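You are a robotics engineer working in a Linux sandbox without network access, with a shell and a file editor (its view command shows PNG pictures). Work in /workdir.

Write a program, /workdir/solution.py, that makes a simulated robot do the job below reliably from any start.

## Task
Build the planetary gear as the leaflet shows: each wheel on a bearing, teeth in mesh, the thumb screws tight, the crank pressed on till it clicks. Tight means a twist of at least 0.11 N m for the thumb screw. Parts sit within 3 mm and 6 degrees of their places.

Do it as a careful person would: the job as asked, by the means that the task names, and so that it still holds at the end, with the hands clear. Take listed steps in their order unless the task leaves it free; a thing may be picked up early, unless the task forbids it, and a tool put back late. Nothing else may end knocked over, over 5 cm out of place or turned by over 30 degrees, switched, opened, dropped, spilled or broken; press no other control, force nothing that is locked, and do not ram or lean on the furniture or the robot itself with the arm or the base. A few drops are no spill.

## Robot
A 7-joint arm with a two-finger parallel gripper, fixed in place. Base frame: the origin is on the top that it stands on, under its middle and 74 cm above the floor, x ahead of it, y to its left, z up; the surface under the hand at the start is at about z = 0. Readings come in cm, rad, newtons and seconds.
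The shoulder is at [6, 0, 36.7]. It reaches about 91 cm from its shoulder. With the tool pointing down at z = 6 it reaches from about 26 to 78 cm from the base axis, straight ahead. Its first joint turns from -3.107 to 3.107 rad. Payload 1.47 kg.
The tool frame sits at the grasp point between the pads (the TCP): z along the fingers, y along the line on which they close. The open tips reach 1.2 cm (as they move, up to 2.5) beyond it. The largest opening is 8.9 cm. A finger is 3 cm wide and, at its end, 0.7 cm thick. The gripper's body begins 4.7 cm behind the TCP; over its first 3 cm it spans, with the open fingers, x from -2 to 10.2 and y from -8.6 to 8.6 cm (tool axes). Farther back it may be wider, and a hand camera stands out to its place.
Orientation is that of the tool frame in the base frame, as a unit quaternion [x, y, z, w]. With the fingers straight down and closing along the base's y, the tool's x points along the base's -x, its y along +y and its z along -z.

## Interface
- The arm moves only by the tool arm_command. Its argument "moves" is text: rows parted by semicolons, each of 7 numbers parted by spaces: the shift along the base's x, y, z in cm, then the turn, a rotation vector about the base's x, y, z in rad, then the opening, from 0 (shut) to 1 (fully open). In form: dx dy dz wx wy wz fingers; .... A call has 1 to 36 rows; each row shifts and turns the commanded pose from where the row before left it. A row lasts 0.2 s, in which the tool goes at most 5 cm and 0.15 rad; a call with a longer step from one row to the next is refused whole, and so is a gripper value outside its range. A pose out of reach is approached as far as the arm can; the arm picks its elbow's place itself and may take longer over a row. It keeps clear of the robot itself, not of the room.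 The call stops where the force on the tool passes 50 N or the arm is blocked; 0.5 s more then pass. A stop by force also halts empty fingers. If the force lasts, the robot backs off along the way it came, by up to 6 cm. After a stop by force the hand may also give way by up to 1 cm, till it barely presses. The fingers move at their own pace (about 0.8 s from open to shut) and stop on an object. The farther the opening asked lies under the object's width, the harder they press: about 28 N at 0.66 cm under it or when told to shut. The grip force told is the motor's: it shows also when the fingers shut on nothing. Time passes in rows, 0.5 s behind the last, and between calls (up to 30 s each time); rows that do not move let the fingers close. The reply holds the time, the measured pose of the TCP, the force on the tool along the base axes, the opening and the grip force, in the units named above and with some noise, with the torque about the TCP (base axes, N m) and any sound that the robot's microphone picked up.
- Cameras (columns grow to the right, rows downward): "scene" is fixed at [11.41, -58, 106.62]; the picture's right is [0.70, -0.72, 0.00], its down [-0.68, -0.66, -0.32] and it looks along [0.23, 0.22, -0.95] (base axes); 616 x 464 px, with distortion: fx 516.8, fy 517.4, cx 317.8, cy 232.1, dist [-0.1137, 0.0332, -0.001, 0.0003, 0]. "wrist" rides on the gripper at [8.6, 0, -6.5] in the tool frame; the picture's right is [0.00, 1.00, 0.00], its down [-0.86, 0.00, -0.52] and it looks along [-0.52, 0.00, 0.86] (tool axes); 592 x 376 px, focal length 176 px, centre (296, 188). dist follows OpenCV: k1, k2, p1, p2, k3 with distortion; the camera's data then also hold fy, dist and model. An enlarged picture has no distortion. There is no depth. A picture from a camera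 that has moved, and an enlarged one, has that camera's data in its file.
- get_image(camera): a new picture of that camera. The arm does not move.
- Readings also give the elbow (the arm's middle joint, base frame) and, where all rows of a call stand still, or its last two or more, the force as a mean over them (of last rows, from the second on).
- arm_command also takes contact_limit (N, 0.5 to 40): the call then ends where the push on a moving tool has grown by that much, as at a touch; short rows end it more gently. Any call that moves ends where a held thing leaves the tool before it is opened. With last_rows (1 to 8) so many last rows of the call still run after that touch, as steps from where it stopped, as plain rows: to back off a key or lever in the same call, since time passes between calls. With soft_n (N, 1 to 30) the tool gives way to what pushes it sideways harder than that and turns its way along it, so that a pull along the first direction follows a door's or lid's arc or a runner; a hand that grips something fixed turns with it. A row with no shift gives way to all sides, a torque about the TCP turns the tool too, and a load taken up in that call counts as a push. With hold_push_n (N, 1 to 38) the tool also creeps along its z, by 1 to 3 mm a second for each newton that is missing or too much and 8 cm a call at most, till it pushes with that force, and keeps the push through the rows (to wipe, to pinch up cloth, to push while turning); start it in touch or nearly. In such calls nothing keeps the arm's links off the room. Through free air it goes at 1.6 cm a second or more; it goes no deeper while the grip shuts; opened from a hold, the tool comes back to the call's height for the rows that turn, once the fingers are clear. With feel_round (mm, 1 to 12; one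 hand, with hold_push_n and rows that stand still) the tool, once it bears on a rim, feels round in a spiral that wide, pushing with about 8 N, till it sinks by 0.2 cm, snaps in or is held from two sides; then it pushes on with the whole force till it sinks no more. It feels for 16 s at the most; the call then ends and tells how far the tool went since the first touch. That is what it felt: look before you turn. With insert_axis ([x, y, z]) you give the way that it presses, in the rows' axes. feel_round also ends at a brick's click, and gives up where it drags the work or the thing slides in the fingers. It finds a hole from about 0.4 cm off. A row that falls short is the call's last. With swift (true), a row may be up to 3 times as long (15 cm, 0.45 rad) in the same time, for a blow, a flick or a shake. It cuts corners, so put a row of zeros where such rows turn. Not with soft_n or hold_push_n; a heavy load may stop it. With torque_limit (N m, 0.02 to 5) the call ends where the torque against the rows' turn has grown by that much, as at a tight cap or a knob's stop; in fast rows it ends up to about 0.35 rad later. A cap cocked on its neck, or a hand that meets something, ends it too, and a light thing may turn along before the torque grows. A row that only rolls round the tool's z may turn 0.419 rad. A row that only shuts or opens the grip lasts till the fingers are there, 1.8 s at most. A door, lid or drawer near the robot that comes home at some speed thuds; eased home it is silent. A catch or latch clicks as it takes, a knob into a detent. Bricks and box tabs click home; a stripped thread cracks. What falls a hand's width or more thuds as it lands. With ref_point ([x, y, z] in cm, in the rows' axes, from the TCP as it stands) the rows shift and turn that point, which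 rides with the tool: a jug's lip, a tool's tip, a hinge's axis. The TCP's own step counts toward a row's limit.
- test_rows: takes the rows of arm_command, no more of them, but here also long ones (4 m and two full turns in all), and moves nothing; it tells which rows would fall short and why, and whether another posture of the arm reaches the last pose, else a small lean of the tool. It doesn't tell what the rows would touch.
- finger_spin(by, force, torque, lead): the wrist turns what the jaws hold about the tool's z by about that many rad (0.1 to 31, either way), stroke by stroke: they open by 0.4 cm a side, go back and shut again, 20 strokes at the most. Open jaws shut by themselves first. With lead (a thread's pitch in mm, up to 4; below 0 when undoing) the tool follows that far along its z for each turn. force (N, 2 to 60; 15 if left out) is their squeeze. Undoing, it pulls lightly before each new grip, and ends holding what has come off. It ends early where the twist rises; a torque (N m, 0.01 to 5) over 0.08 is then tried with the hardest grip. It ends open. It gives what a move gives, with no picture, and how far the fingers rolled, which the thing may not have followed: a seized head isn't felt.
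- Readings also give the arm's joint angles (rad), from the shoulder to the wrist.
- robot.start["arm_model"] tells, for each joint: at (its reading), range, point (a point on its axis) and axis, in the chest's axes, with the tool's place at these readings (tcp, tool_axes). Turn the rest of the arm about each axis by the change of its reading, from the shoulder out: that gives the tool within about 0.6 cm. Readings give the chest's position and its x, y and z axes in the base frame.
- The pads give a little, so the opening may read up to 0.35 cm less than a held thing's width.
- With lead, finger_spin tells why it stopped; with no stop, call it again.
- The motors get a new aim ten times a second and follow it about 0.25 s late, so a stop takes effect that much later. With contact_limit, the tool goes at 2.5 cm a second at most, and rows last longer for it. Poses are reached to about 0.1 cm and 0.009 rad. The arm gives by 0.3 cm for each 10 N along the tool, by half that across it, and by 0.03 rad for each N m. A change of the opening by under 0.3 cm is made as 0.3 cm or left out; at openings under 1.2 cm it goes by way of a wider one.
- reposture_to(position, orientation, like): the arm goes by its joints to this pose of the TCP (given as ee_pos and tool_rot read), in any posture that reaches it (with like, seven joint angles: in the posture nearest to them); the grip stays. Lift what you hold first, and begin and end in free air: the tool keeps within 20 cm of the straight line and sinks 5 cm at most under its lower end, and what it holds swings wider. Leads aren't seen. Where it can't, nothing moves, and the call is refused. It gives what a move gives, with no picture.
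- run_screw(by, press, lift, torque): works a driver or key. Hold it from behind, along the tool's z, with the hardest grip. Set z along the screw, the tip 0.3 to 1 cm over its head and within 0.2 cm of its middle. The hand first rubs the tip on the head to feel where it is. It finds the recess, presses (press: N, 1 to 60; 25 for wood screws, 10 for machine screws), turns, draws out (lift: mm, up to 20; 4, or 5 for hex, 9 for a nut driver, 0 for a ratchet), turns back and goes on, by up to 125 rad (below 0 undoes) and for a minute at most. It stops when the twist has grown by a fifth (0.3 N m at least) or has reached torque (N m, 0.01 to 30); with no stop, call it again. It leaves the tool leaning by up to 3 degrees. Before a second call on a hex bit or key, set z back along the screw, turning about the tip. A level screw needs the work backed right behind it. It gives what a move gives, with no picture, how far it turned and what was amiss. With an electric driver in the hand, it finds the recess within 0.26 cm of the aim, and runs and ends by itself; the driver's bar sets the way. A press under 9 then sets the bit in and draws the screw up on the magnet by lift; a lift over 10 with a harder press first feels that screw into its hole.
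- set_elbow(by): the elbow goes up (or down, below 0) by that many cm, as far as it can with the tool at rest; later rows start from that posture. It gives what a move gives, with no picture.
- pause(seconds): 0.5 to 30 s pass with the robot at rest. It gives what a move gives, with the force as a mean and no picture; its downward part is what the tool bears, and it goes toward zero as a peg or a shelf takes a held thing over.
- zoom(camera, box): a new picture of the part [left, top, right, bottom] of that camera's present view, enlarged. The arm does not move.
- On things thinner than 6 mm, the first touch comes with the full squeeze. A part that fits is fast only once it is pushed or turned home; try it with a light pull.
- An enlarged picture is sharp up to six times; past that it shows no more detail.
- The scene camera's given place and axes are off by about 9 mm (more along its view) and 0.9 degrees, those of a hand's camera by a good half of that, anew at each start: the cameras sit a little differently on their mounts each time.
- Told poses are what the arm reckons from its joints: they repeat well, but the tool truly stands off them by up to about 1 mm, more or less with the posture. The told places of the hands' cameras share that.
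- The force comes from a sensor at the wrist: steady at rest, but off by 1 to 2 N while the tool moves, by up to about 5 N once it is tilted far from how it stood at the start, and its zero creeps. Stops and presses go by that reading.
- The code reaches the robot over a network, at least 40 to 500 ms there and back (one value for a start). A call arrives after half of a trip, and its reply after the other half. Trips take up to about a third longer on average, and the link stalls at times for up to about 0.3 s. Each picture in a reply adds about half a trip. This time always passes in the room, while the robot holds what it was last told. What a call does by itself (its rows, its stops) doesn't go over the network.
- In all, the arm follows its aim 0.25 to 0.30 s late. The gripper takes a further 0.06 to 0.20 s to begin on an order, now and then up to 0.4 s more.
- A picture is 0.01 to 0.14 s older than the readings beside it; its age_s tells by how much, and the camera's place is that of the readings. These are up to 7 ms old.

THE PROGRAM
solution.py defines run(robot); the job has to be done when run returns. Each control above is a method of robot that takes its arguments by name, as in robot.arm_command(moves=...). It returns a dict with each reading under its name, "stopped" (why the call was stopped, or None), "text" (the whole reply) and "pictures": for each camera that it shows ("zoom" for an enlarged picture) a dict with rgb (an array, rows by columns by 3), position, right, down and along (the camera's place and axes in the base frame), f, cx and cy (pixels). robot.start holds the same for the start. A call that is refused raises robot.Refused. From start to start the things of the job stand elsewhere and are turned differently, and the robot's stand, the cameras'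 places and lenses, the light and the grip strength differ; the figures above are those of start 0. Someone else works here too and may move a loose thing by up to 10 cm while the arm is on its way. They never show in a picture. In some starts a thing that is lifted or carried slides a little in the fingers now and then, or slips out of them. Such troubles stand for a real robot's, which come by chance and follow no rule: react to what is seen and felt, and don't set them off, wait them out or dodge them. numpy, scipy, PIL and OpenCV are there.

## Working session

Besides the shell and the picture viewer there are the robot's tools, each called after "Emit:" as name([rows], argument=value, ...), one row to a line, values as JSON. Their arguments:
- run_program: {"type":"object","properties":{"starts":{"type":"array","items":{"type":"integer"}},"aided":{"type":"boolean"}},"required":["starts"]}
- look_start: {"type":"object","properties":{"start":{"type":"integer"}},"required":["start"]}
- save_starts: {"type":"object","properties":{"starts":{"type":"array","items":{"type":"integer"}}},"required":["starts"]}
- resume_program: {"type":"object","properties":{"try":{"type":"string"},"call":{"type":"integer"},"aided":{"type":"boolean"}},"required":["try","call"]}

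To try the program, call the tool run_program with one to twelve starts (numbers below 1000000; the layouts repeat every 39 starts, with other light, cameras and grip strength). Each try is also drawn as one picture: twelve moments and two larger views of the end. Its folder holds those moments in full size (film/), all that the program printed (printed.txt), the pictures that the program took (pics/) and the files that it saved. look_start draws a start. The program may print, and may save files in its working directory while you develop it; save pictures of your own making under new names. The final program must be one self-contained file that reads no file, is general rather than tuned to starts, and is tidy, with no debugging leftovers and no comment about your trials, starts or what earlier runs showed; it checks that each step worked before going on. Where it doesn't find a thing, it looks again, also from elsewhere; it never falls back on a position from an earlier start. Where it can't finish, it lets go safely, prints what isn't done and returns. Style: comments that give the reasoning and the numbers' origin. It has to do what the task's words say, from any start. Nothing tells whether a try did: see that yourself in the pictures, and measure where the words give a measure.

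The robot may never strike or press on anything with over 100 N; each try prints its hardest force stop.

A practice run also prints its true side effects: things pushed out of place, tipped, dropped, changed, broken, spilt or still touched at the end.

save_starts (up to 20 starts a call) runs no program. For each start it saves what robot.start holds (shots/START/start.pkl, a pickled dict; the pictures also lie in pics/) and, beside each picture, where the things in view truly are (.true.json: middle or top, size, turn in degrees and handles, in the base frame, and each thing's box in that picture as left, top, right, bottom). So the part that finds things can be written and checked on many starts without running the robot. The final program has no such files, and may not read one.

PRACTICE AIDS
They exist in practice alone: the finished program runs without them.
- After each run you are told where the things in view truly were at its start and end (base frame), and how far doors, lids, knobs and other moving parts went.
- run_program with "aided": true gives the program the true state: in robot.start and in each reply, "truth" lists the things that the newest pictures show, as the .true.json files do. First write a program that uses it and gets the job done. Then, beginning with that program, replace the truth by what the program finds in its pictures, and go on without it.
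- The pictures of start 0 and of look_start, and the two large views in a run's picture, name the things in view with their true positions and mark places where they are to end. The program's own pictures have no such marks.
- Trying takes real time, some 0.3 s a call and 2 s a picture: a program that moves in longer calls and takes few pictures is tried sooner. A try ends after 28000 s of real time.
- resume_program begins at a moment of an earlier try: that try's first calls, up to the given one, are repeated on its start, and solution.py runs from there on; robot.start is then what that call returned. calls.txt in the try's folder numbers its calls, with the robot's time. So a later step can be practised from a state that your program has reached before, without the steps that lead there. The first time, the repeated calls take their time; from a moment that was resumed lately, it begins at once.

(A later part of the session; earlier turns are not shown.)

View /workdir/v/a.png

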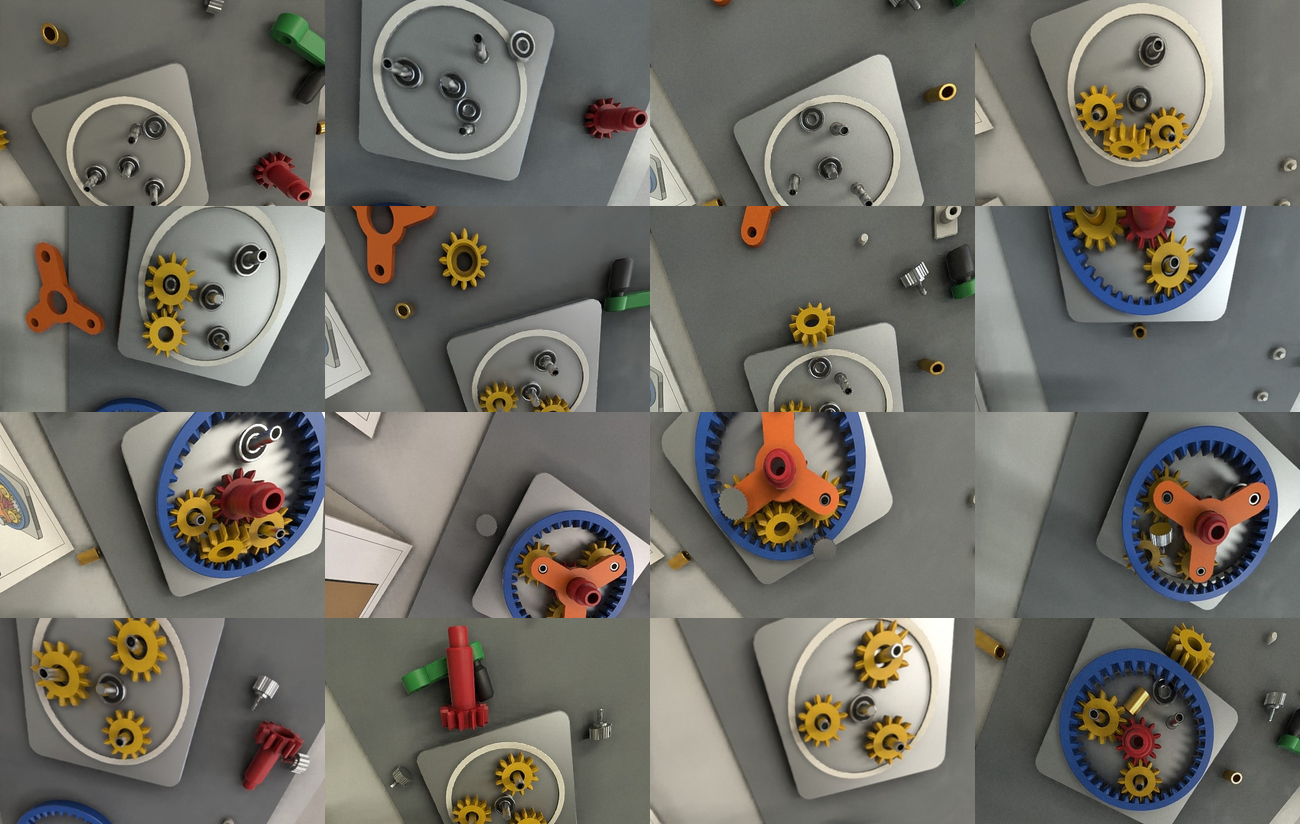

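```bash
cd /workdir; ls; wc -l src/*; cat build.sh; cat dev/lg.sh; ls runs | tail -30
```

```text
__pycache__
build.sh
dev
mont.py
pics
runs
shots
sol.py
solution.py
src
src_v016
src_v017
src_v020
start0
v
   109 src/10_head.py
   103 src/20_kit.py
   239 src/30_arm.py
   177 src/40_view.py
    88 src/45_findkit.py
   151 src/46_survey.py
   319 src/47_measure.py
    76 src/50_map.py
   132 src/55_grasps.py
   257 src/60_job.py
   184 src/70_handle.py
   163 src/72_fetch.py
   201 src/75_fit.py
   207 src/80_build.py
    12 src/90_run.py
  2418 total
#!/bin/bash
# usage: build.sh [dev files...]   (concatenates the sources; dev files are appended)
cd /workdir; cat src/*.py > sol.py; cat sol.py "$@" > solution.py; python3 -m py_compile solution.py
#!/bin/bash
# lg.sh run_start from to  : notes between two call numbers;  add "all" for the calls too
awk -v a=$2 -v b=$3 -v all=$4 '/^[0-9]/{n=$1; if(all&&n>=a&&n<=b)print; next} n>=a&&n<=b&&!/EXTRA \{.stopped/' /workdir/runs/$1/log.txt | sed "s/{'stopped in row.*//; s/  */ /g; s/\[ /[/g; s/ \]/]/g; s/-0\. /0 /g; s/0\. /0 /g; s/arm_com //; s/'contact_limit': /lim/" | cut -c1-${W:-150}
017_start51
017_start8
018_start17
019_start15
019_start18
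019_start9
020_start1
020_start11
020_start14
020_start42
020_start43
020_start47
020_start48
020_start49
020_start5
020_start57
020_start7
020_start84
021_start0
021_start11
021_start12
021_start15
021_start16
021_start17
021_start18
021_start19
021_start2
021_start6
021_start8
021_start9
```

```bash
cd /workdir; cat src/10_head.py src/20_kit.py src/30_arm.py
```

```text
"""Builds the planetary gear of the leaflet from its loose parts.

Lengths are in cm, angles in rad, forces in N. A pose is a 4 x 4 matrix in the base frame.
The sizes of the kit and of the hand were measured in enlarged pictures; where things lie
is always taken from the pictures of the present run.
"""
import collections
import functools
import itertools

import cv2
import numpy as np
from scipy.optimize import least_squares, minimize
from scipy.spatial import ConvexHull
from scipy.spatial.transform import Rotation

X, Y, Z = np.eye(3)
PI = np.pi
inv = np.linalg.inv
norm = np.linalg.norm
rad = np.radians


class Trouble(Exception):
    """A step did not work; the message says what was seen or felt."""


class Hopeless(Trouble):
    """A trouble that another try would not mend."""


def note(*items):
    pass


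# ---------------------------------------------------------------- poses

def shift(*offset):
    T = np.eye(4)
    T[:3, 3] = np.ravel(offset)
    return T


def turn(vector):
    T = np.eye(4)
    T[:3, :3] = cv2.Rodrigues(np.asarray(vector, float))[0]
    return T


def twist(six):
    """A small move given as three shifts and a rotation vector."""
    return shift(six[:3]) @ turn(six[3:6])


def about(point, vector):
    return shift(point) @ turn(vector) @ shift(-np.asarray(point))


def apply(T, points):
    return np.asarray(points, float) @ T[:3, :3].T + T[:3, 3]


def rotvec(T):
    return Rotation.from_matrix(T[:3, :3]).as_rotvec()


def first(items):
    return items[0]


def second(items):
    return items[1]


def unit(v):
    return v / max(norm(v), 1e-9)


def wrap(angle, period=2 * PI):
    return (angle + period / 2) % period - period / 2


def heading(v):
    return np.arctan2(v[1], v[0])


def polar(radius, angle, z=0.0):
    angle = np.asarray(angle, float)
    return np.stack([radius * np.cos(angle), radius * np.sin(angle), z + 0 * angle], -1)


def angles(n, period=2 * PI):
    return np.arange(n) * period / n


def slant(T):
    """Angle between the z axis of a pose and the vertical."""
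    return np.arccos(np.clip(T[2, 2], -1, 1))


def swing(a, b):
    """Rotation vector of the shortest turn from direction a to direction b."""
    axis = np.cross(a, b)
    return unit(axis) * np.arctan2(norm(axis), np.dot(a, b))


DOWN = turn(PI * Y)  # the tool with its fingers straight down


# ---------------------------------------------------------------- the kit
# Kit frame: origin on the table under the centre pin, x along the mat towards the screw
# rack, y towards the single planet pin and the leaflets.

MAT = (-31.0, 31.0, -20.0, 13.0)       # x from, x to, y from, y to
MAT_TOP = 0.8
TABLE_EDGE = -24.0
PLATE, PLATE_TOP = (-7.5, 7.5, -7.5, 7.5), 2.8
TRACK_RADII, TRACK_TOP = (5.8, 6.4), 3.0   # the white track that carries the ring gear
PIN_ANGLES = rad([90, 210, 330])
PINS = polar(3.6, PIN_ANGLES)          # pitch radii of sun and planet: 2 x 12 teeth x 3 mm / 2
PIN_TOP, PIN_HOLE = 6.64, 0.25
CENTRE_PIN_TOP = 6.1
COLLAR_TOP = 3.05                      # the bearings rest on a collar round each pin
BEARING_PEGS = [(x, -15.0) for x in (-27.5, -22.0, -16.5, -11.0)]
SPACER_PEGS = [(x, -6.0) for x in (15.0, 20.0, 25.0)]
RACK = (13.5, 26.5, -13.9, -12.1)
RACK_SOCKETS = [(x, -13.0) for x in (15.0, 20.0, 25.0)]
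RACK_TOP, RACK_BOSS = 1.94, 0.6        # height and radius of a socket
LABEL = (-29.9, -19.7, -19.5, -17.9)
# The plate under the robot, in the base frame: from and to along x, y and z.
STAND = ((-15, 15), (-13.5, 23), (0, 10.5))


def prism(outline, low, high):
    outline = np.asarray(outline, float)[:, :2]
    return np.vstack([np.c_[outline, np.full(len(outline), z)] for z in (low, high)])


def cylinder(radius, low, high, centre=(0, 0), sides=32):
    return prism(polar(radius, angles(sides))[:, :2] + np.asarray(centre)[:2], low, high)


def turned(profile, centre=(0, 0)):
    """A convex body of revolution from its (radius, height) corners."""
    return np.vstack([polar(radius, angles(32), z) + (*centre, 0) for radius, z in profile])


def block(box, low, high):
    x0, x1, y0, y1 = box
    return prism([(x0, y0), (x1, y0), (x1, y1), (x0, y1)], low, high)


def edges_of(box, low, high):
    x0, x1, y0, y1 = box
    return [block(side, low, high) for side in ((x0, x1, y0, y0), (x0, x1, y1, y1), (x0, x0, y0, y1), (x1, x1, y0, y1))]


def inside(box, points, margin=0.0):
    x, y = points[..., 0], points[..., 1]
    return ((x > box[0] - margin) & (x < box[1] + margin)
            & (y > box[2] - margin) & (y < box[3] + margin))


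def wheel():
    """A 12-tooth wheel with a tooth along x; the teeth end in roofs that guide them into mesh."""
    flank = [(1.4, 0.23), (1.7, 0.26), (1.9, 0.21), (2.1, 0.06)]
    tooth = np.vstack([prism(flank + [(r, -w) for r, w in flank], 0.25, 1.15),
                       block((1.4, 2.08, -0.03, 0.03), 0, 1.4)])
    return [cylinder(1.48, 0, 1.4)] + [apply(turn(a * Z), tooth) for a in angles(12)]


def spoke(length, half_width, low, high):
    return np.vstack([block((0, length, -half_width, half_width), low, high),
                      cylinder(half_width, low, high, (length, 0))])


# Each part is a union of convex pieces, in a frame at the middle of its underside, z up.
SHAPES = {
    "bearing": [cylinder(1.1, 0, 0.7)],
    "planet": wheel(),
    "sun": wheel() + [cylinder(1.0, 1.4, 5.35), turned([(0.71, 5.35), (0.71, 6.36), (0.6, 6.6)])],
    "ring": [cylinder(6.56, 0, 1.6, sides=72)],
    "spacer": [turned([(0.61, 0), (0.655, 0.04), (0.655, 2.17), (0.61, 2.21)])],
    "carrier": [cylinder(1.83, 0.03, 0.77)] + [apply(turn(a * Z), spoke(3.6, 1.03, 0.03, 0.77))
                                               for a in angles(3)],
    "screw": [cylinder(0.22, 0, 1.25), cylinder(0.6, 1.25, 1.5), cylinder(0.95, 1.5, 2.52)],
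    "crank": [turned([(1.17, 0), (1.3, 0.14), (1.3, 1.13), (1.17, 1.27)]),
              np.vstack([block((0, 4.95, -0.69, 0.69), 0.14, 1.13), block((0, 4.95, -0.55, 0.55), 0, 1.27)]),
              turned([(0.74, 0), (0.88, 0.14), (0.88, 1.13), (0.74, 1.27)], (4.95, 0))],
}
# The crank's knob is black, so it is no part of the green outline.
KNOB = [cylinder(0.47, 1.27, 1.55, (4.95, 0)),
        turned([(0.47, 1.55), (0.76, 1.95), (0.76, 3.84), (0.58, 4.12)], (4.95, 0))]
RING_WALL = (5.1, 6.55)                    # from the tips of its teeth to its outside
SOLIDS = dict(SHAPES, crank=SHAPES["crank"] + KNOB, ring=[
    prism([polar(r, a + s * PI / 36) for r in RING_WALL for s in (-1, 1)], 0, 1.6) for a in angles(36)])
SOLIDS["base"] = ([block(PLATE, MAT_TOP, PLATE_TOP), cylinder(0.42, PLATE_TOP, CENTRE_PIN_TOP)]
                  + [cylinder(0.42, PLATE_TOP, PIN_TOP, pin) for pin in PINS]
                  + [apply(turn(a * Z), block((*TRACK_RADII, -0.6, 0.6), PLATE_TOP, TRACK_TOP)) for a in angles(36)])
PEGS = ([cylinder(0.35, MAT_TOP, 2.1, at) for at in BEARING_PEGS + SPACER_PEGS]
        + [cylinder(0.78, MAT_TOP, 1.4, at) for at in BEARING_PEGS])
PLANET_BORE, PLANET_POCKET = 0.73, 1.1     # radii of the hole in its top and in its underside
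SHAFT = [cylinder(1.0, 3.9, 5.35), SHAPES["sun"][-1]]   # what shows of the sun above the carrier
SCREW_TOP, SCREW_RIM = 2.52, 0.925         # the rim runs midway through the knurl
LEAD_IN, THREAD = 0.58, 0.52               # a screw sinks so far into its pin, then turns down so far
PITCH = 0.08
SEAL = (0.605, 0.914)                      # radii of the dark ring on a bearing's face
# Hue of the coloured parts in degrees, and how far it may be off.
HUES = {"planet": (44, 11), "sun": (356, 14), "ring": (221, 25), "spacer": (40, 15),
        "carrier": (20, 11), "crank": (130, 30)}


# ---------------------------------------------------------------- the hand and the arm

FULL_OPENING = 8.88
PAD_HALF, PAD_CORNER = 1.5, 0.1
# The hand camera as it is meant to sit: place in the tool frame; right, down and along.
CAMERA = shift(8.63, 0, -6.44) @ turn(-0.5439 * Y) @ turn(PI / 2 * Z)


def tip_reach(opening):
    """How far the finger tips lie beyond the TCP: they swing on links of 6.3 cm."""
    return 2.5 - 6.3 + np.sqrt(6.3 ** 2 - (opening / 2 - 0.6) ** 2)


def box_points(x, y, z, spacing):
    axes = [np.linspace(a, b, int(abs(b - a) / spacing) + 2) for a, b in (x, y, z)]
    grid = np.stack(np.meshgrid(*axes, indexing="ij"), -1)
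    shell = np.ones(grid.shape[:3], bool)
    shell[1:-1, 1:-1, 1:-1] = False
    return grid[shell]


@functools.lru_cache(maxsize=None)
def finger_pieces(opening):
    """Points on the pad, its backing and its link, for both fingers, in the tool frame."""
    y, tip = opening / 2, tip_reach(opening)
    pad = box_points((-PAD_HALF, PAD_HALF), (y, y + 0.75), (tip - 3.9, tip), 0.4)
    centre = np.c_[np.sign(pad[:, 0]) * (PAD_HALF - PAD_CORNER), pad[:, 1],
                   np.full(len(pad), tip - PAD_CORNER)]
    corner = (abs(pad[:, 0]) > PAD_HALF - PAD_CORNER) & (pad[:, 2] > tip - PAD_CORNER)
    out = (pad - centre)[corner]
    pad[corner] = centre[corner] + out * np.minimum(1, PAD_CORNER / norm(out, axis=1))[:, None]
    backing = box_points((-0.95, 0.95), (y + 0.75, y + 1.4), (tip - 4.9, tip - 1.05), 0.5)
    elbow = [np.interp(opening, (0, 4.4, FULL_OPENING), v) for v in ((5, 7, 8.4), (-3.7, -4.9, -6.9))]
    link = np.vstack([np.linspace((x, y + 1.5, tip - 4.1), (x, *elbow), 10) for x in (-0.8, 0, 0.8)])
    return [piece * [1, side, 1] for side in (1, -1) for piece in (pad, backing, link)]


@functools.lru_cache(maxsize=None)
def hand_points(opening):
    """Points on the fingers, and on the rest of the hand, in the tool frame."""
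    body = np.vstack([box_points((-2.3, 2.3), (-5.1, 5.1), (-8, -4.6), 1.5),
                      box_points((-3.8, 3.8), (-5.1, 5.1), (-25, -9), 2.5),
                      box_points((6.7, 10.3), (-1.6, 1.6), (-9.2, -5.2), 1.5),
                      box_points((-5.9, -3.5), (-2.2, 2.2), (-12, -7.7), 1.5)])
    return np.vstack(finger_pieces(opening)), body


class Kinematics:
    """The arm's joints, from robot.start["arm_model"]."""

    def __init__(self, start):
        model = start["arm_model"]
        self.at = np.array(model["at"])
        self.range = np.array(model["range"])
        self.points = np.array(model["point"]) + start["chest position"]
        self.axes = np.array([unit(np.array(a, float)) for a in model["axis"]])
        self.tool = told_pose(start)
        self.shoulder = self.points[0]
        self.hand_length = abs((self.tool[:3, 3] - self.points[5]) @ self.tool[:3, 2])

    def forward(self, q):
        """The tool's pose, and a point and the axis of each joint."""
        R, t = np.eye(3), np.zeros(3)
        points, axes = np.empty((7, 3)), np.empty((7, 3))
        for i in range(7):
            points[i], axes[i] = R @ self.points[i] + t, R @ self.axes[i]
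            R = R @ cv2.Rodrigues(self.axes[i] * (q[i] - self.at[i]))[0]
            t = points[i] - R @ self.points[i]
        T = shift(t)
        T[:3, :3] = R
        return T @ self.tool, points, axes

    def inverse(self, T):
        """Joint angles with the elbow straight up and some room to every limit, or None."""
        wrist = T[:3, 3] - self.hand_length * T[:3, 2] - self.shoulder
        if norm(wrist) > 72.5:   # upper arm, forearm and wrist offset in line
            return None
        q = np.array([heading(wrist), 0.6, 0, 1.8, 0, 0.8, 0])
        D = inv(self.forward(q)[0]) @ T
        q[6] = np.arctan2(D[1, 0] - D[0, 1], D[0, 0] + D[1, 1])
        free = [0, 1, 3, 4, 5, 6]
        for tolerance in np.geomspace(0.02, 0.5, 40):   # with the wrist straight it converges slowly
            now, points, axes = self.forward(q)
            spin = cv2.Rodrigues(T[:3, :3] @ now[:3, :3].T)[0].ravel()
            error = np.r_[T[:3, 3] - now[:3, 3], 25 * spin]
            if norm(error) < tolerance:
                q[[4, 6]] = wrap(q[[4, 6]])
                spare = np.minimum(q - self.range[:, 0], self.range[:, 1] - q).min()
                # Under 0.5 rad at the elbow the arm is all but stretched and cannot correct.
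                return q if spare > 0.06 and q[3] > 0.5 else None
            J = np.r_[np.cross(axes, now[:3, 3] - points).T, 25 * axes.T][:, free]
            step = J.T @ np.linalg.solve(J @ J.T + np.eye(6), error)
            q[free] += step * min(1, 0.4 / abs(step).max())
        return None

    def link_points(self, q):
        """Points under the forearm and the wrist; the wrist's motor stands out by 8 cm."""
        _, p, _ = self.forward(q)
        spine = np.vstack([np.linspace(p[3], p[4], 8), np.linspace(p[5], p[6], 4)])
        around = np.vstack([polar(8, angles(16), -3.5), polar(5.3, angles(12), -6.5), polar(2.6, angles(6), -8)])
        return (spine[:, None] + around).reshape(-1, 3)


def told_pose(reply):
    T = shift(reply["ee_pos"])
    T[:3, :3] = Rotation.from_quat(reply["tool_rot"]).as_matrix()
    return T


LET_SLIP = "left the tool"   # in the robot's words for a stop


class Arm:
    """The robot's controls, in poses and widths."""

    def __init__(self, robot):
        self.robot = robot
        self.reply = robot.start
        self.kin = Kinematics(robot.start)
        self.asked = FULL_OPENING
        self.bias = np.zeros(6)       # what the camera's told place adds to the tool's
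        self.mount = np.zeros(6)      # how the camera truly sits on its told place
        self.gains = np.ones(3)       # white balance of the hand camera
        self.clicks = 0               # how many the microphone has picked up

    @property
    def pose(self):
        T = told_pose(self.reply)
        return shift(self.bias[:3]) @ about(T[:3, 3], self.bias[3:]) @ T

    @property
    def position(self):
        return self.pose[:3, 3]

    @property
    def joints(self):
        return np.array(self.reply["joint angles"])

    @property
    def opening(self):
        return self.reply["opening"]

    @property
    def force(self):
        return np.array(self.reply["contact_force"])

    def rows(self, steps, **options):
        """Runs steps of (shift, rotation vector); returns why the arm stopped, or None."""
        fingers = float(np.clip(self.asked / FULL_OPENING, 0, 1))
        for at in range(0, len(steps), 36):
            text = ";".join(" ".join(f"{v:.4f}" for v in (*step, fingers))
                            for step in steps[at:at + 36])
            self.reply = self.robot.arm_command(moves=text, **options)
            self.clicks += any(sound in str(self.reply.get("heard")) for sound in ("click", "snap"))
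            if self.reply["stopped"]:
                return self.reply["stopped"]
        return None

    def follow(self, poses, stride=4.5, **options):
        """Goes through the poses, `stride` cm and 0.14 rad a row at most."""
        steps, last = [], self.pose
        for T in poses:
            move, spin = T[:3, 3] - last[:3, 3], rotvec(T @ inv(last))
            count = int(max(norm(move) / stride, norm(spin) / 0.14)) + 1
            steps += [np.r_[move, spin] / count] * count
            last = T
        return self.rows(steps, **options)

    def move(self, T, stride=3.0):
        stopped = self.follow([T], stride)
        if stopped and LET_SLIP in stopped and self.asked > 0:   # open fingers left what they pressed on
            stopped = self.follow([T], stride)
        if stopped:
            raise Trouble(f"a move was stopped: {stopped}")

    def settle(self, T):
        """Goes to T and takes out what is left of the error; the joints stick within 0.6 mm."""
        for _ in range(3):
            self.move(T)
            if norm(T[:3, 3] - self.position) < 0.07 and norm(rotvec(T @ inv(self.pose))) < 0.008:
                break
        if norm(T[:3, 3] - self.position) > 0.3:
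            raise Trouble("the arm falls short of a pose")

    def probe(self, T, limit, stride=0.4):
        """Goes to T slowly, till the push grows by `limit`; tells whether it touched."""
        return bool(self.follow([T], stride, contact_limit=limit))

    def lift(self, by, stride=1.5):
        self.move(shift(0, 0, by) @ self.pose, stride)

    def grip(self, width):
        if width != self.asked:
            self.asked = width
            self.rows([np.zeros(6)])

    def rest(self):
        self.rows([np.zeros(6)] * 2)

    def roll(self, angle, stride, **options):
        """Turns the upright hand clockwise as seen from above, `stride` rad a row at most."""
        count = int(abs(angle) / stride) + 1
        return self.rows([np.r_[0, 0, 0, -angle / count * Z]] * count, **options)

    def reposture(self, T, q):
        """Goes to T by the joints, in the posture nearest to q; tells whether there was a way."""
        told = about(T[:3, 3], -self.bias[3:]) @ T
        try:
            self.reply = self.robot.reposture_to(
                position=(told[:3, 3] - self.bias[:3]).tolist(),
                orientation=Rotation.from_matrix(told[:3, :3]).as_quat().tolist(), like=q.tolist())
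        except self.robot.Refused:
            return False
        return True

    def camera(self, T=None):
        """A view without a picture: what the hand camera would see with the tool at T."""
        lens = dict(self.robot.start["pictures"]["wrist"])
        told = (self.pose if T is None else T) @ CAMERA
        lens.update(right=told[:3, 0], down=told[:3, 1], along=told[:3, 2], position=told[:3, 3])
        return View(lens, self.mount)

    def fingers_in(self, view):
        return silhouette(view, self.pose, finger_pieces(round(self.opening, 1)))

    def zoom(self, box):
        picture = self.robot.zoom(camera="wrist", box=[int(round(v)) for v in box])["pictures"]["zoom"]
        return View(picture, self.mount, self.gains)

    def look(self, points):
        """An enlarged picture that holds the points; six times is the most that is sharp."""
        wide = self.camera()
        pixels = wide.project(points)
        low, high = pixels.min(0), pixels.max(0)
        size = wide.size * np.clip(((high - low + 4) / wide.size).max(), 1 / 6, 1)
        middle = np.clip((low + high) / 2, size / 2, wide.size - size / 2)
        return self.zoom(np.r_[middle - size / 2, middle + size / 2])
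```

```bash
cd /workdir; cat src/40_view.py src/45_findkit.py src/46_survey.py
```

```text
# ---------------------------------------------------------------- pictures

class View:
    """A picture with its camera. Pixel coordinates count from the picture's corner."""

    def __init__(self, picture, mount=np.zeros(6), gains=np.ones(3)):
        self.picture, self.gains = picture, gains
        self.told = shift(picture["position"])
        self.told[:3, :3] = np.stack([picture[k] for k in ("right", "down", "along")], 1)
        self.size = np.array(picture["rgb"].shape[1::-1], float)
        self.focal = np.array([picture["f"], picture.get("fy", picture["f"])])
        self.centre = np.array([picture["cx"], picture["cy"]])
        self.correct(mount)

    def correct(self, mount):
        self.camera = self.told @ twist(mount)
        self.eye = self.camera[:3, 3]

    def project(self, points):
        p = (np.asarray(points, float) - self.eye) @ self.camera[:3, :3]
        xy = p[..., :2] / np.maximum(p[..., 2:], 1e-3)
        if "dist" in self.picture:
            k1, k2 = self.picture["dist"][:2]
            r2 = np.minimum((xy ** 2).sum(-1, keepdims=True), 1.0)
            xy = xy * (1 + k1 * r2 + k2 * r2 ** 2)
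        return self.centre + self.focal * xy

    def ray(self, pixel):
        return unit(self.camera[:3, :3] @ np.r_[(pixel - self.centre) / self.focal, 1])

    def holds(self, pixels, margin=2):
        return ((pixels > margin) & (pixels < self.size - margin)).all(-1)

    def scale(self, point):
        """Pixels to the cm at a point."""
        return self.focal[0] / ((point - self.eye) @ self.camera[:3, 2])

    def rgb(self):
        balanced = (self.picture["rgb"] * self.gains).astype(np.float32)
        return cv2.GaussianBlur(balanced, (0, 0), 0.6)

    def light(self):
        return log_light(self.rgb)

    def pale(self):
        """Like light, with all strong colours dark."""
        return log_light(self.rgb.min(-1, keepdims=True))

    def from_above(self, image, frame, box, z, cell):
        """The image laid on the plane z of a frame (rows along y), and where it is known."""
        pixels = self.project(apply(frame, plane_grid(box, z, cell)))
        return sample(image, pixels), self.holds(pixels)


def plane_grid(box, z, cell):
    x, y = np.meshgrid(np.arange(box[0], box[1], cell), np.arange(box[2], box[3], cell))
    return np.stack([x, y, np.full(x.shape, z)], -1)


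def sample(image, pixels):
    at = np.clip(pixels - 0.5, -1e4, 1e4).astype(np.float32)
    return cv2.remap(image, at[..., 0], at[..., 1], cv2.INTER_LINEAR, borderMode=cv2.BORDER_REPLICATE)


def log_light(rgb):
    """Brightness on a scale on which contrasts do not depend on the exposure."""
    return np.log(rgb.mean(-1) + 12).astype(np.float32)


def colourfulness(rgb, kind):
    """Saturation where the hue is that of the part, falling to zero for other hues."""
    r, g, b = np.moveaxis(rgb, -1, 0)
    u, v = r - (g + b) / 2, (g - b) * 0.866
    hue, spread = HUES[kind]
    off = abs(wrap(np.arctan2(v, u) - rad(hue))) / rad(spread)
    return (np.hypot(u, v) / (rgb.max(-1) + 10) * np.clip(3 - 2 * off, 0, 1)).astype(np.float32)


def find_edges(image, pixels, normals, reach, sign):
    """Along each normal, the place and height of the strongest step within `reach` pixels.

    sign is 1 where the image rises along the normal, -1 where it falls, 0 for either."""
    along = np.arange(-reach - 1.5, reach + 1.6, 0.5)
    profile = sample(image, pixels[:, None] + along[None, :, None] * normals[:, None])
    steps, along = profile[:, 4:] - profile[:, :-4], along[2:-2]
    sign = np.broadcast_to(sign, len(pixels))[:, None]
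    steps = np.where(sign == 0, abs(steps), steps * sign)
    best = np.argmax(steps[:, 1:-1] * np.exp(-0.5 * (along[1:-1] / reach) ** 2), 1) + 1
    before, peak, after = (steps[np.arange(len(best)), best + k] for k in (-1, 0, 1))
    between = np.clip(0.5 * (before - after) / np.minimum(before - 2 * peak + after, -1e-6), -1, 1)
    return pixels + (along[best] + 0.5 * between)[:, None] * normals, peak


def rim(view, T, radius, z, sign, centre=(0, 0), count=48):
    """A circle in the frame T: its points, their outward normals in the picture, and the sign."""
    points = polar(radius, angles(count), z) + (*centre[:2], 0)
    pixels = view.project(apply(T, points))
    tangents = np.roll(pixels, -1, 0) - np.roll(pixels, 1, 0)
    normals = tangents[:, ::-1] * [1, -1] / norm(tangents, axis=1, keepdims=True)
    normals *= np.sign((normals * (pixels - pixels.mean(0))).sum())
    return points, normals, np.full(count, sign)


def joined(curves):
    return [np.concatenate(column) for column in zip(*curves)]


def silhouette(view, T, pieces, zoom=1.0):
    mask = np.zeros((view.size[::-1] * zoom).astype(int), np.uint8)
    for piece in pieces:
        hull = cv2.convexHull(((view.project(apply(T, piece)) * zoom - 0.5) * 16).astype(np.int32))
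        cv2.fillConvexPoly(mask, hull, 1, shift=4)
    return mask


def outline(view, T, pieces, sign, whole=None, spacing=4):
    """Like rim, for the outline of a union of convex pieces, which may be part of a whole."""
    points, normals = [], []
    for piece in pieces:
        pixels = view.project(apply(T, piece))
        order = cv2.convexHull(pixels.astype(np.float32), returnPoints=False).ravel()
        a, b = order, np.roll(order, -1)
        sides = pixels[b] - pixels[a]
        lengths = np.maximum(norm(sides, axis=1), 1e-6)
        ends = np.cumsum(lengths)
        at = np.arange(spacing / 2, min(ends[-1], 4000), spacing)
        side = np.searchsorted(ends, at)
        share = (1 - (ends[side] - at) / lengths[side])[:, None]
        points.append(piece[a[side]] * (1 - share) + piece[b[side]] * share)
        normals.append((sides[:, ::-1] * [1, -1] / lengths[:, None])[side])
    points, normals = np.vstack(points), np.vstack(normals)
    beyond = view.project(apply(T, points)) + 2.5 * normals
    bare = sample(silhouette(view, T, whole or pieces), beyond[None])[0] == 0
    return points[bare], normals[bare], np.full(bare.sum(), sign)


def fit_edges(cues, place, x, spread, reaches):
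    """Moves a model till its curves lie on the edges in the pictures.

    place(x) gives the model's pose. A cue is a view, an image of it, curves(view, pose) and the
    least step in that image that counts as an edge. x is held to its first value with the
    standard deviations `spread`. Returns x and the share of the curves' points that ended
    on an edge; `reaches` are the distances in pixels within which each round looks for one."""
    x0, misses = np.array(x, float), np.ones(1)
    for reach in reaches:
        T, found, total = place(x), [], 0
        for view, image, curves, least_step in cues:
            points, normals, signs = curves(view, T)
            pixels = view.project(apply(T, points))
            seen = view.holds(pixels)
            if not seen.any():
                continue
            edges, steps = find_edges(image, pixels[seen], normals[seen], reach, signs[seen])
            clear = steps > least_step
            found.append((view, points[seen][clear], edges[clear], normals[seen][clear]))
            total += seen.sum()
        if sum(len(f[1]) for f in found) < 12:
            return x, 0.0

        def distances(x):
            T = place(x)
            return np.concatenate([((v.project(apply(T, p)) - e) * n).sum(1) for v, p, e, n in found])

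        def residuals(x):
            # Cauchy weights; neighbouring points err alike, so the prior counts threefold.
            d, soft = distances(x), max(0.7, reach / 3)
            return np.r_[np.sign(d) * soft * np.sqrt(np.log1p((d / soft) ** 2)), 3 * (x - x0) / spread]

        x = least_squares(residuals, x, x_scale=spread, max_nfev=8).x
        misses = abs(distances(x))
    place(x)
    return x, (misses < 0.75 * reaches[-1]).sum() / total


# ---------------------------------------------------------------- finding the kit

def rough_kit_frames(view):
    """Likely poses of the kit, best first: a dark mat with a lighter plate and a white track."""
    cell, world, window = 0.5, (-110, 110, -110, 110), (-36, 36, -36, 36)
    layers = []
    for image, z, blur in ((view.light, MAT_TOP, 8), (view.pale, TRACK_TOP, 2)):
        light, known = view.from_above(image, np.eye(4), world, z, cell)
        layers.append(np.clip(light - cv2.GaussianBlur(light, (0, 0), blur), -0.15, 0.15) * known)
    radius = norm(plane_grid((-8, 8.1, -8, 8.1), 0, cell), axis=-1)
    track = (abs(radius - np.mean(TRACK_RADII)) < 0.35).astype(np.float32)
    beside = (abs(abs(radius - np.mean(TRACK_RADII)) - 0.9) < 0.3).astype(np.float32)
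    round_score = cv2.filter2D(layers[1], -1, track / track.sum() - beside / beside.sum())
    round_score[abs(norm(plane_grid(world, 0, cell), axis=-1) - 48) > 22] = -1   # out of the arm's reach
    grid, frames = plane_grid(window, 0, cell), []
    for yaw in angles(120):
        at = apply(turn(-yaw * Z), grid)
        dark = inside(MAT, at) & ~inside(MAT, at, -2.0)
        bright = inside(MAT, at, 2.0) & ~inside(MAT, at)
        marks = inside(RACK, at) | inside(LABEL, at)
        kernel = bright / bright.sum() - dark / dark.sum() + 0.4 * marks / marks.sum()
        score = cv2.filter2D(layers[0], -1, kernel.astype(np.float32)) + round_score
        row, column = np.unravel_index(score.argmax(), score.shape)
        frames.append((score[row, column], world[0] + column * cell, world[2] + row * cell, yaw))
    best = []
    for score, x, y, yaw in sorted(frames, reverse=True):
        if all(np.hypot(x - b[1], y - b[2]) > 5 or abs(wrap(yaw - b[3])) > 0.3 for b in best):
            best.append((score, x, y, yaw))
    return [(score, shift(x, y, 0) @ turn(yaw * Z)) for score, x, y, yaw in best[:3]]


def track_curves(view, T):
    return joined([rim(view, T, radius, TRACK_TOP, sign, count=72)
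                   for radius, sign in zip(TRACK_RADII, (1, -1))])


def pin_curves(view, T):
    return joined([rim(view, T, PIN_HOLE, PIN_TOP, 1, pin, 36) for pin in PINS])


def head_curves(view, T):
    return rim(view, T, SCREW_RIM, SCREW_TOP, 0, count=96)


def grey_cues(views, *curve_sets):
    return [(view, view.light, curves, 0.03) for view in views for curves in curve_sets]


def level(frame, x):
    """The frame moved by x, y, z and a turn about the vertical."""
    return frame @ shift(x[:3]) @ turn(x[3] * Z)


def search_level(cues, frame, reach):
    """The shift and turn of the frame, as for level, that lays most of the curves on edges."""
    offsets, best = plane_grid((-reach, reach, -reach, reach), 0, 0.08).reshape(-1, 3), []
    for yaw in np.arange(-0.2, 0.21, 0.04):
        T, scores = frame @ turn(yaw * Z), np.zeros(len(offsets))
        for view, image, curves, least_step in cues:
            points, normals, signs = (column[::2] for column in curves(view, T))
            if len(points):
                pixels = view.project(apply(T, points) + (offsets @ frame[:3, :3].T)[:, None])
                steps = sample(image, pixels + 3 * normals) - sample(image, pixels - 3 * normals)
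                scores += (np.clip(steps * signs / (4 * least_step), -1, 1) * view.holds(pixels)).sum(1)
        best.append((scores.max(), np.r_[offsets[scores.argmax()], yaw]))
    return max(best, key=first)[1]


def fit_camera(views, kit):
    """The camera's seat, the kit's pose and the share of edges that agree with them."""
    spread = np.r_[0.5, 0.5, 0.8, 0.015, 0.015, 0.015, 1, 1, 0.1, 0.1]

    def place(x):
        for view in views:
            view.correct(x[:6])
        return level(kit, x[6:])

    def brightness_of_holes(yaw):
        holes = apply(place(x) @ turn(yaw * Z), (PINS[:, None] + polar(0.15, angles(8), PIN_TOP)))
        return sum(sample(view.light, view.project(holes)).mean() for view in views)

    x, _ = fit_edges(grey_cues(views, track_curves), place, np.zeros(10), spread, (24, 16, 10, 6, 3))
    kit = kit @ shift(x[6:9]) @ turn(min(np.arange(-0.2, 0.2, 0.01), key=brightness_of_holes) * Z)
    x[6:] = 0
    x, share = fit_edges(grey_cues(views, track_curves, pin_curves), place, x, spread, (4, 3, 2, 2))
    return x[:6], place(x), share


# ---------------------------------------------------------------- finding the loose parts

class Thing:
    """Something loose: a part whose pose has been measured, or as yet only a patch in the survey."""

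    def __init__(self, kind, pose, solid=None, merit=1.0):
        self.kind, self.pose, self.merit = kind, pose, merit
        self.measured = solid is None
        self.solid = SOLIDS[kind] if solid is None else solid

    @property
    def points(self):
        return apply(self.pose, np.vstack(self.solid))

    def distance(self, point):
        """How far a point lies outside the thing as seen from above; negative within it."""
        hull = cv2.convexHull(self.points[:, :2].astype(np.float32))
        return -cv2.pointPolygonTest(hull, (float(point[0]), float(point[1])), True)

    @property
    def middle(self):
        points = self.points
        return (points.min(0) + points.max(0)) / 2


# One enlarged picture of a tile resolves 0.7 mm, a third of the pitch of a screw's knurl.
TILES = [(x, x + 16, y, y + 22) for y, xs in ((-25, (-37, -21, -5, 11, 27)), (-3, (27, 11, -5, -21, -37)))
         for x in xs]
# The table beyond those, where a dropped part may roll to.
OUTER_TILES = [(x, x + 16, y, y + 22) for x in (-53, 43) for y in (-25, -3)]
# Area of a part seen from above in cm2, and the greatest height that it may reach.
PATCHES = {"planet": (9.5, 3.2), "spacer": (1.8, 3.1), "sun": (13, 7.6), "ring": (42, 3.2),
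           "carrier": (22, 2.2), "crank": (10, 3.6)}

# Built parts that show in the colour of another kind too.
ALIKE = {"planet": {"planet", "spacer"}, "spacer": {"spacer", "planet", "carrier", "sun"},
         "carrier": {"carrier", "spacer"}}


def disc(radius):
    return cv2.getStructuringElement(cv2.MORPH_ELLIPSE, (2 * int(radius) + 1,) * 2)


def saturation(rgb):
    return 1 - (rgb.min(-1) + 10) / (rgb.max(-1) + 10)


class Survey:
    """Maps of the table, in the kit frame, of the parts' colours and of fine grey detail."""

    BOX, CELL, LEVEL = (-53, 59, -25, 19), 1 / 16, 1.6

    def __init__(self, kit):
        self.kit = kit
        self.grid = plane_grid(self.BOX, self.LEVEL, self.CELL)
        self.maps = {name: np.zeros(self.grid.shape[:2], np.float32)
                     for name in (*PATCHES, "stripes", "seal")}

    def furniture(self, view):
        """Where the picture shows the mat's own fittings and edges, or the robot's stand."""
        pieces = edges_of(MAT, 0, MAT_TOP) + [block(LABEL, MAT_TOP, MAT_TOP), block(RACK, MAT_TOP, 1.15),
                                              block((-50, 55, -35, TABLE_EDGE), 0, 0)]
        pieces += [cylinder(RACK_BOSS, MAT_TOP, RACK_TOP, at) for at in RACK_SOCKETS]
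        pieces += PEGS
        mask = silhouette(view, self.kit, pieces)
        stand = box_points(*STAND, 3)
        stand = stand[(stand - view.eye) @ view.camera[:3, 2] > 3]
        return mask | silhouette(view, np.eye(4), [stand]) if len(stand) > 2 else mask

    def add(self, tile, view, base, built):
        """Enters a tile, leaving out the base plate's edges and pins and the parts built on it."""
        box = np.array(tile) + [-2, 2, -2, 2]
        flat = functools.partial(view.from_above, frame=self.kit, box=box, z=self.LEVEL, cell=self.CELL)
        gear = silhouette(view, base, edges_of(PLATE, MAT_TOP, PLATE_TOP) + SOLIDS["base"][1:])
        parts = [(part.kind, silhouette(view, base @ part.pose, part.solid)) for part in built]
        light, known = flat(view.light)

        def clear_of(*masks):
            return known & (cv2.dilate(flat(sum(masks, 0 * gear))[0], disc(0.3 / self.CELL)) == 0)

        layers = {kind: flat(colourfulness(view.rgb, kind))[0]
                  * clear_of(*(mask for other, mask in parts if other in ALIKE.get(kind, {kind})))
                  for kind in PATCHES}
        built_on = list(map(second, parts))
        free = clear_of(gear, self.furniture(view), saturation(view.rgb) > 0.3, *built_on)
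        layers["stripes"] = knurl(light, 1 / self.CELL, free.astype(np.float32)) * clear_of(*built_on)
        layers["seal"] = seal(light, 1 / self.CELL) * clear_of(*built_on)
        margin = int(2 / self.CELL)
        column, row = ((np.array(tile[::2]) - self.BOX[::2]) / self.CELL).astype(int)
        for name, layer in layers.items():
            layer = layer[margin:-margin, margin:-margin]
            self.maps[name][row:row + layer.shape[0], column:column + layer.shape[1]] = layer

    def patch(self, kind, outline, height, merit):
        middle = outline.mean(0) * [1, 1, 0]
        if middle[0] > MAT[1] + 4.5 or middle[1] > MAT[3] + 3:
            # The sheets behind the mat and the row of spares beside it have like colours.
            merit, height = 0.2 * min(merit, 1), min(height, 3.0)
        elif kind == "crank":   # its black knob may stick out to either side
            outline = (outline[:, None] + polar(2.8, angles(8))).reshape(-1, 3)
        return Thing(kind, self.kit @ shift(middle), [prism(outline - middle, 0, height)], merit)

    def things(self):
        found = []
        for kind, (area, height) in PATCHES.items():
            mask = cv2.morphologyEx((self.maps[kind] > 0.33).astype(np.uint8), cv2.MORPH_CLOSE, disc(2))
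            count, labels, stats, _ = cv2.connectedComponentsWithStats(mask)
            for label in range(1, count):
                share = stats[label, cv2.CC_STAT_AREA] * self.CELL ** 2 / area
                if (share > 0.3 or share * area > 3) and (kind != "spacer" or share < 2.7):
                    points = self.grid[labels == label].astype(np.float32)
                    hull = points[cv2.convexHull(points[:, :2].copy(), returnPoints=False).ravel()]
                    found.append(self.patch(kind, hull, height, min(share, 1 / share)))
        bearings = self.peaks("bearing", "seal", 0.57)
        return found + bearings + self.peaks("screw", "stripes", 0.021, bearings)

    def peaks(self, kind, name, least, taken=()):
        """Patches of a steel part where a map is highest, apart from each other and those taken."""
        score, found = self.maps[name], []
        peaks = np.argwhere((score == cv2.dilate(score, np.ones((15, 15)))) & (score > least))
        patches = [self.patch(kind, self.grid[at] + polar(1.25, angles(12)), 2.8, score[at] / least)
                   for at in map(tuple, peaks)]
        for patch in sorted(patches, key=lambda patch: -patch.merit):
            if all(norm((patch.pose - other.pose)[:2, 3]) > 1.8 for other in (*found, *taken)):
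                found.append(patch)
        return found[:12]

    def glints(self, kind, near):
        """Whatever else glints on the table, the nearest first: a steel part that has fallen and
        lies askew or close to something shows only faintly."""
        faint = [patch for patch in self.peaks(kind, "stripes", 0.01) if patch.merit > 0.3]
        return sorted(faint, key=lambda patch: norm((patch.middle - apply(self.kit, near))[:2]))


def knurl(light, scale, free=1.0):
    """How densely light and dark lines lie side by side; a lone edge gives little."""
    lines = cv2.GaussianBlur(light, (0, 0), 0.03 * scale) - cv2.GaussianBlur(light, (0, 0), 0.1 * scale)
    return cv2.GaussianBlur(np.minimum(abs(lines), 0.06) * free, (0, 0), 0.45 * scale)


def seal(light, scale):
    """Likeness to the face of a bearing: a dark seal between two steel rings."""
    radius = norm(plane_grid((-1.1, 1.11, -1.1, 1.11), 0, 1 / scale), axis=-1)
    dark = (radius > SEAL[0]) & (radius < SEAL[1])
    steel = (radius > 0.4) & (radius < 1.08) & ~dark
    area = (dark | steel).astype(np.float32)
    pattern = (steel / steel.sum() - dark / dark.sum()).astype(np.float32)
    mean, square = (cv2.filter2D(image, -1, area / area.sum()) for image in (light, light ** 2))
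    return cv2.filter2D(light, -1, pattern) / (2 * np.sqrt(np.maximum(square - mean ** 2, 0)) + 0.05)
```

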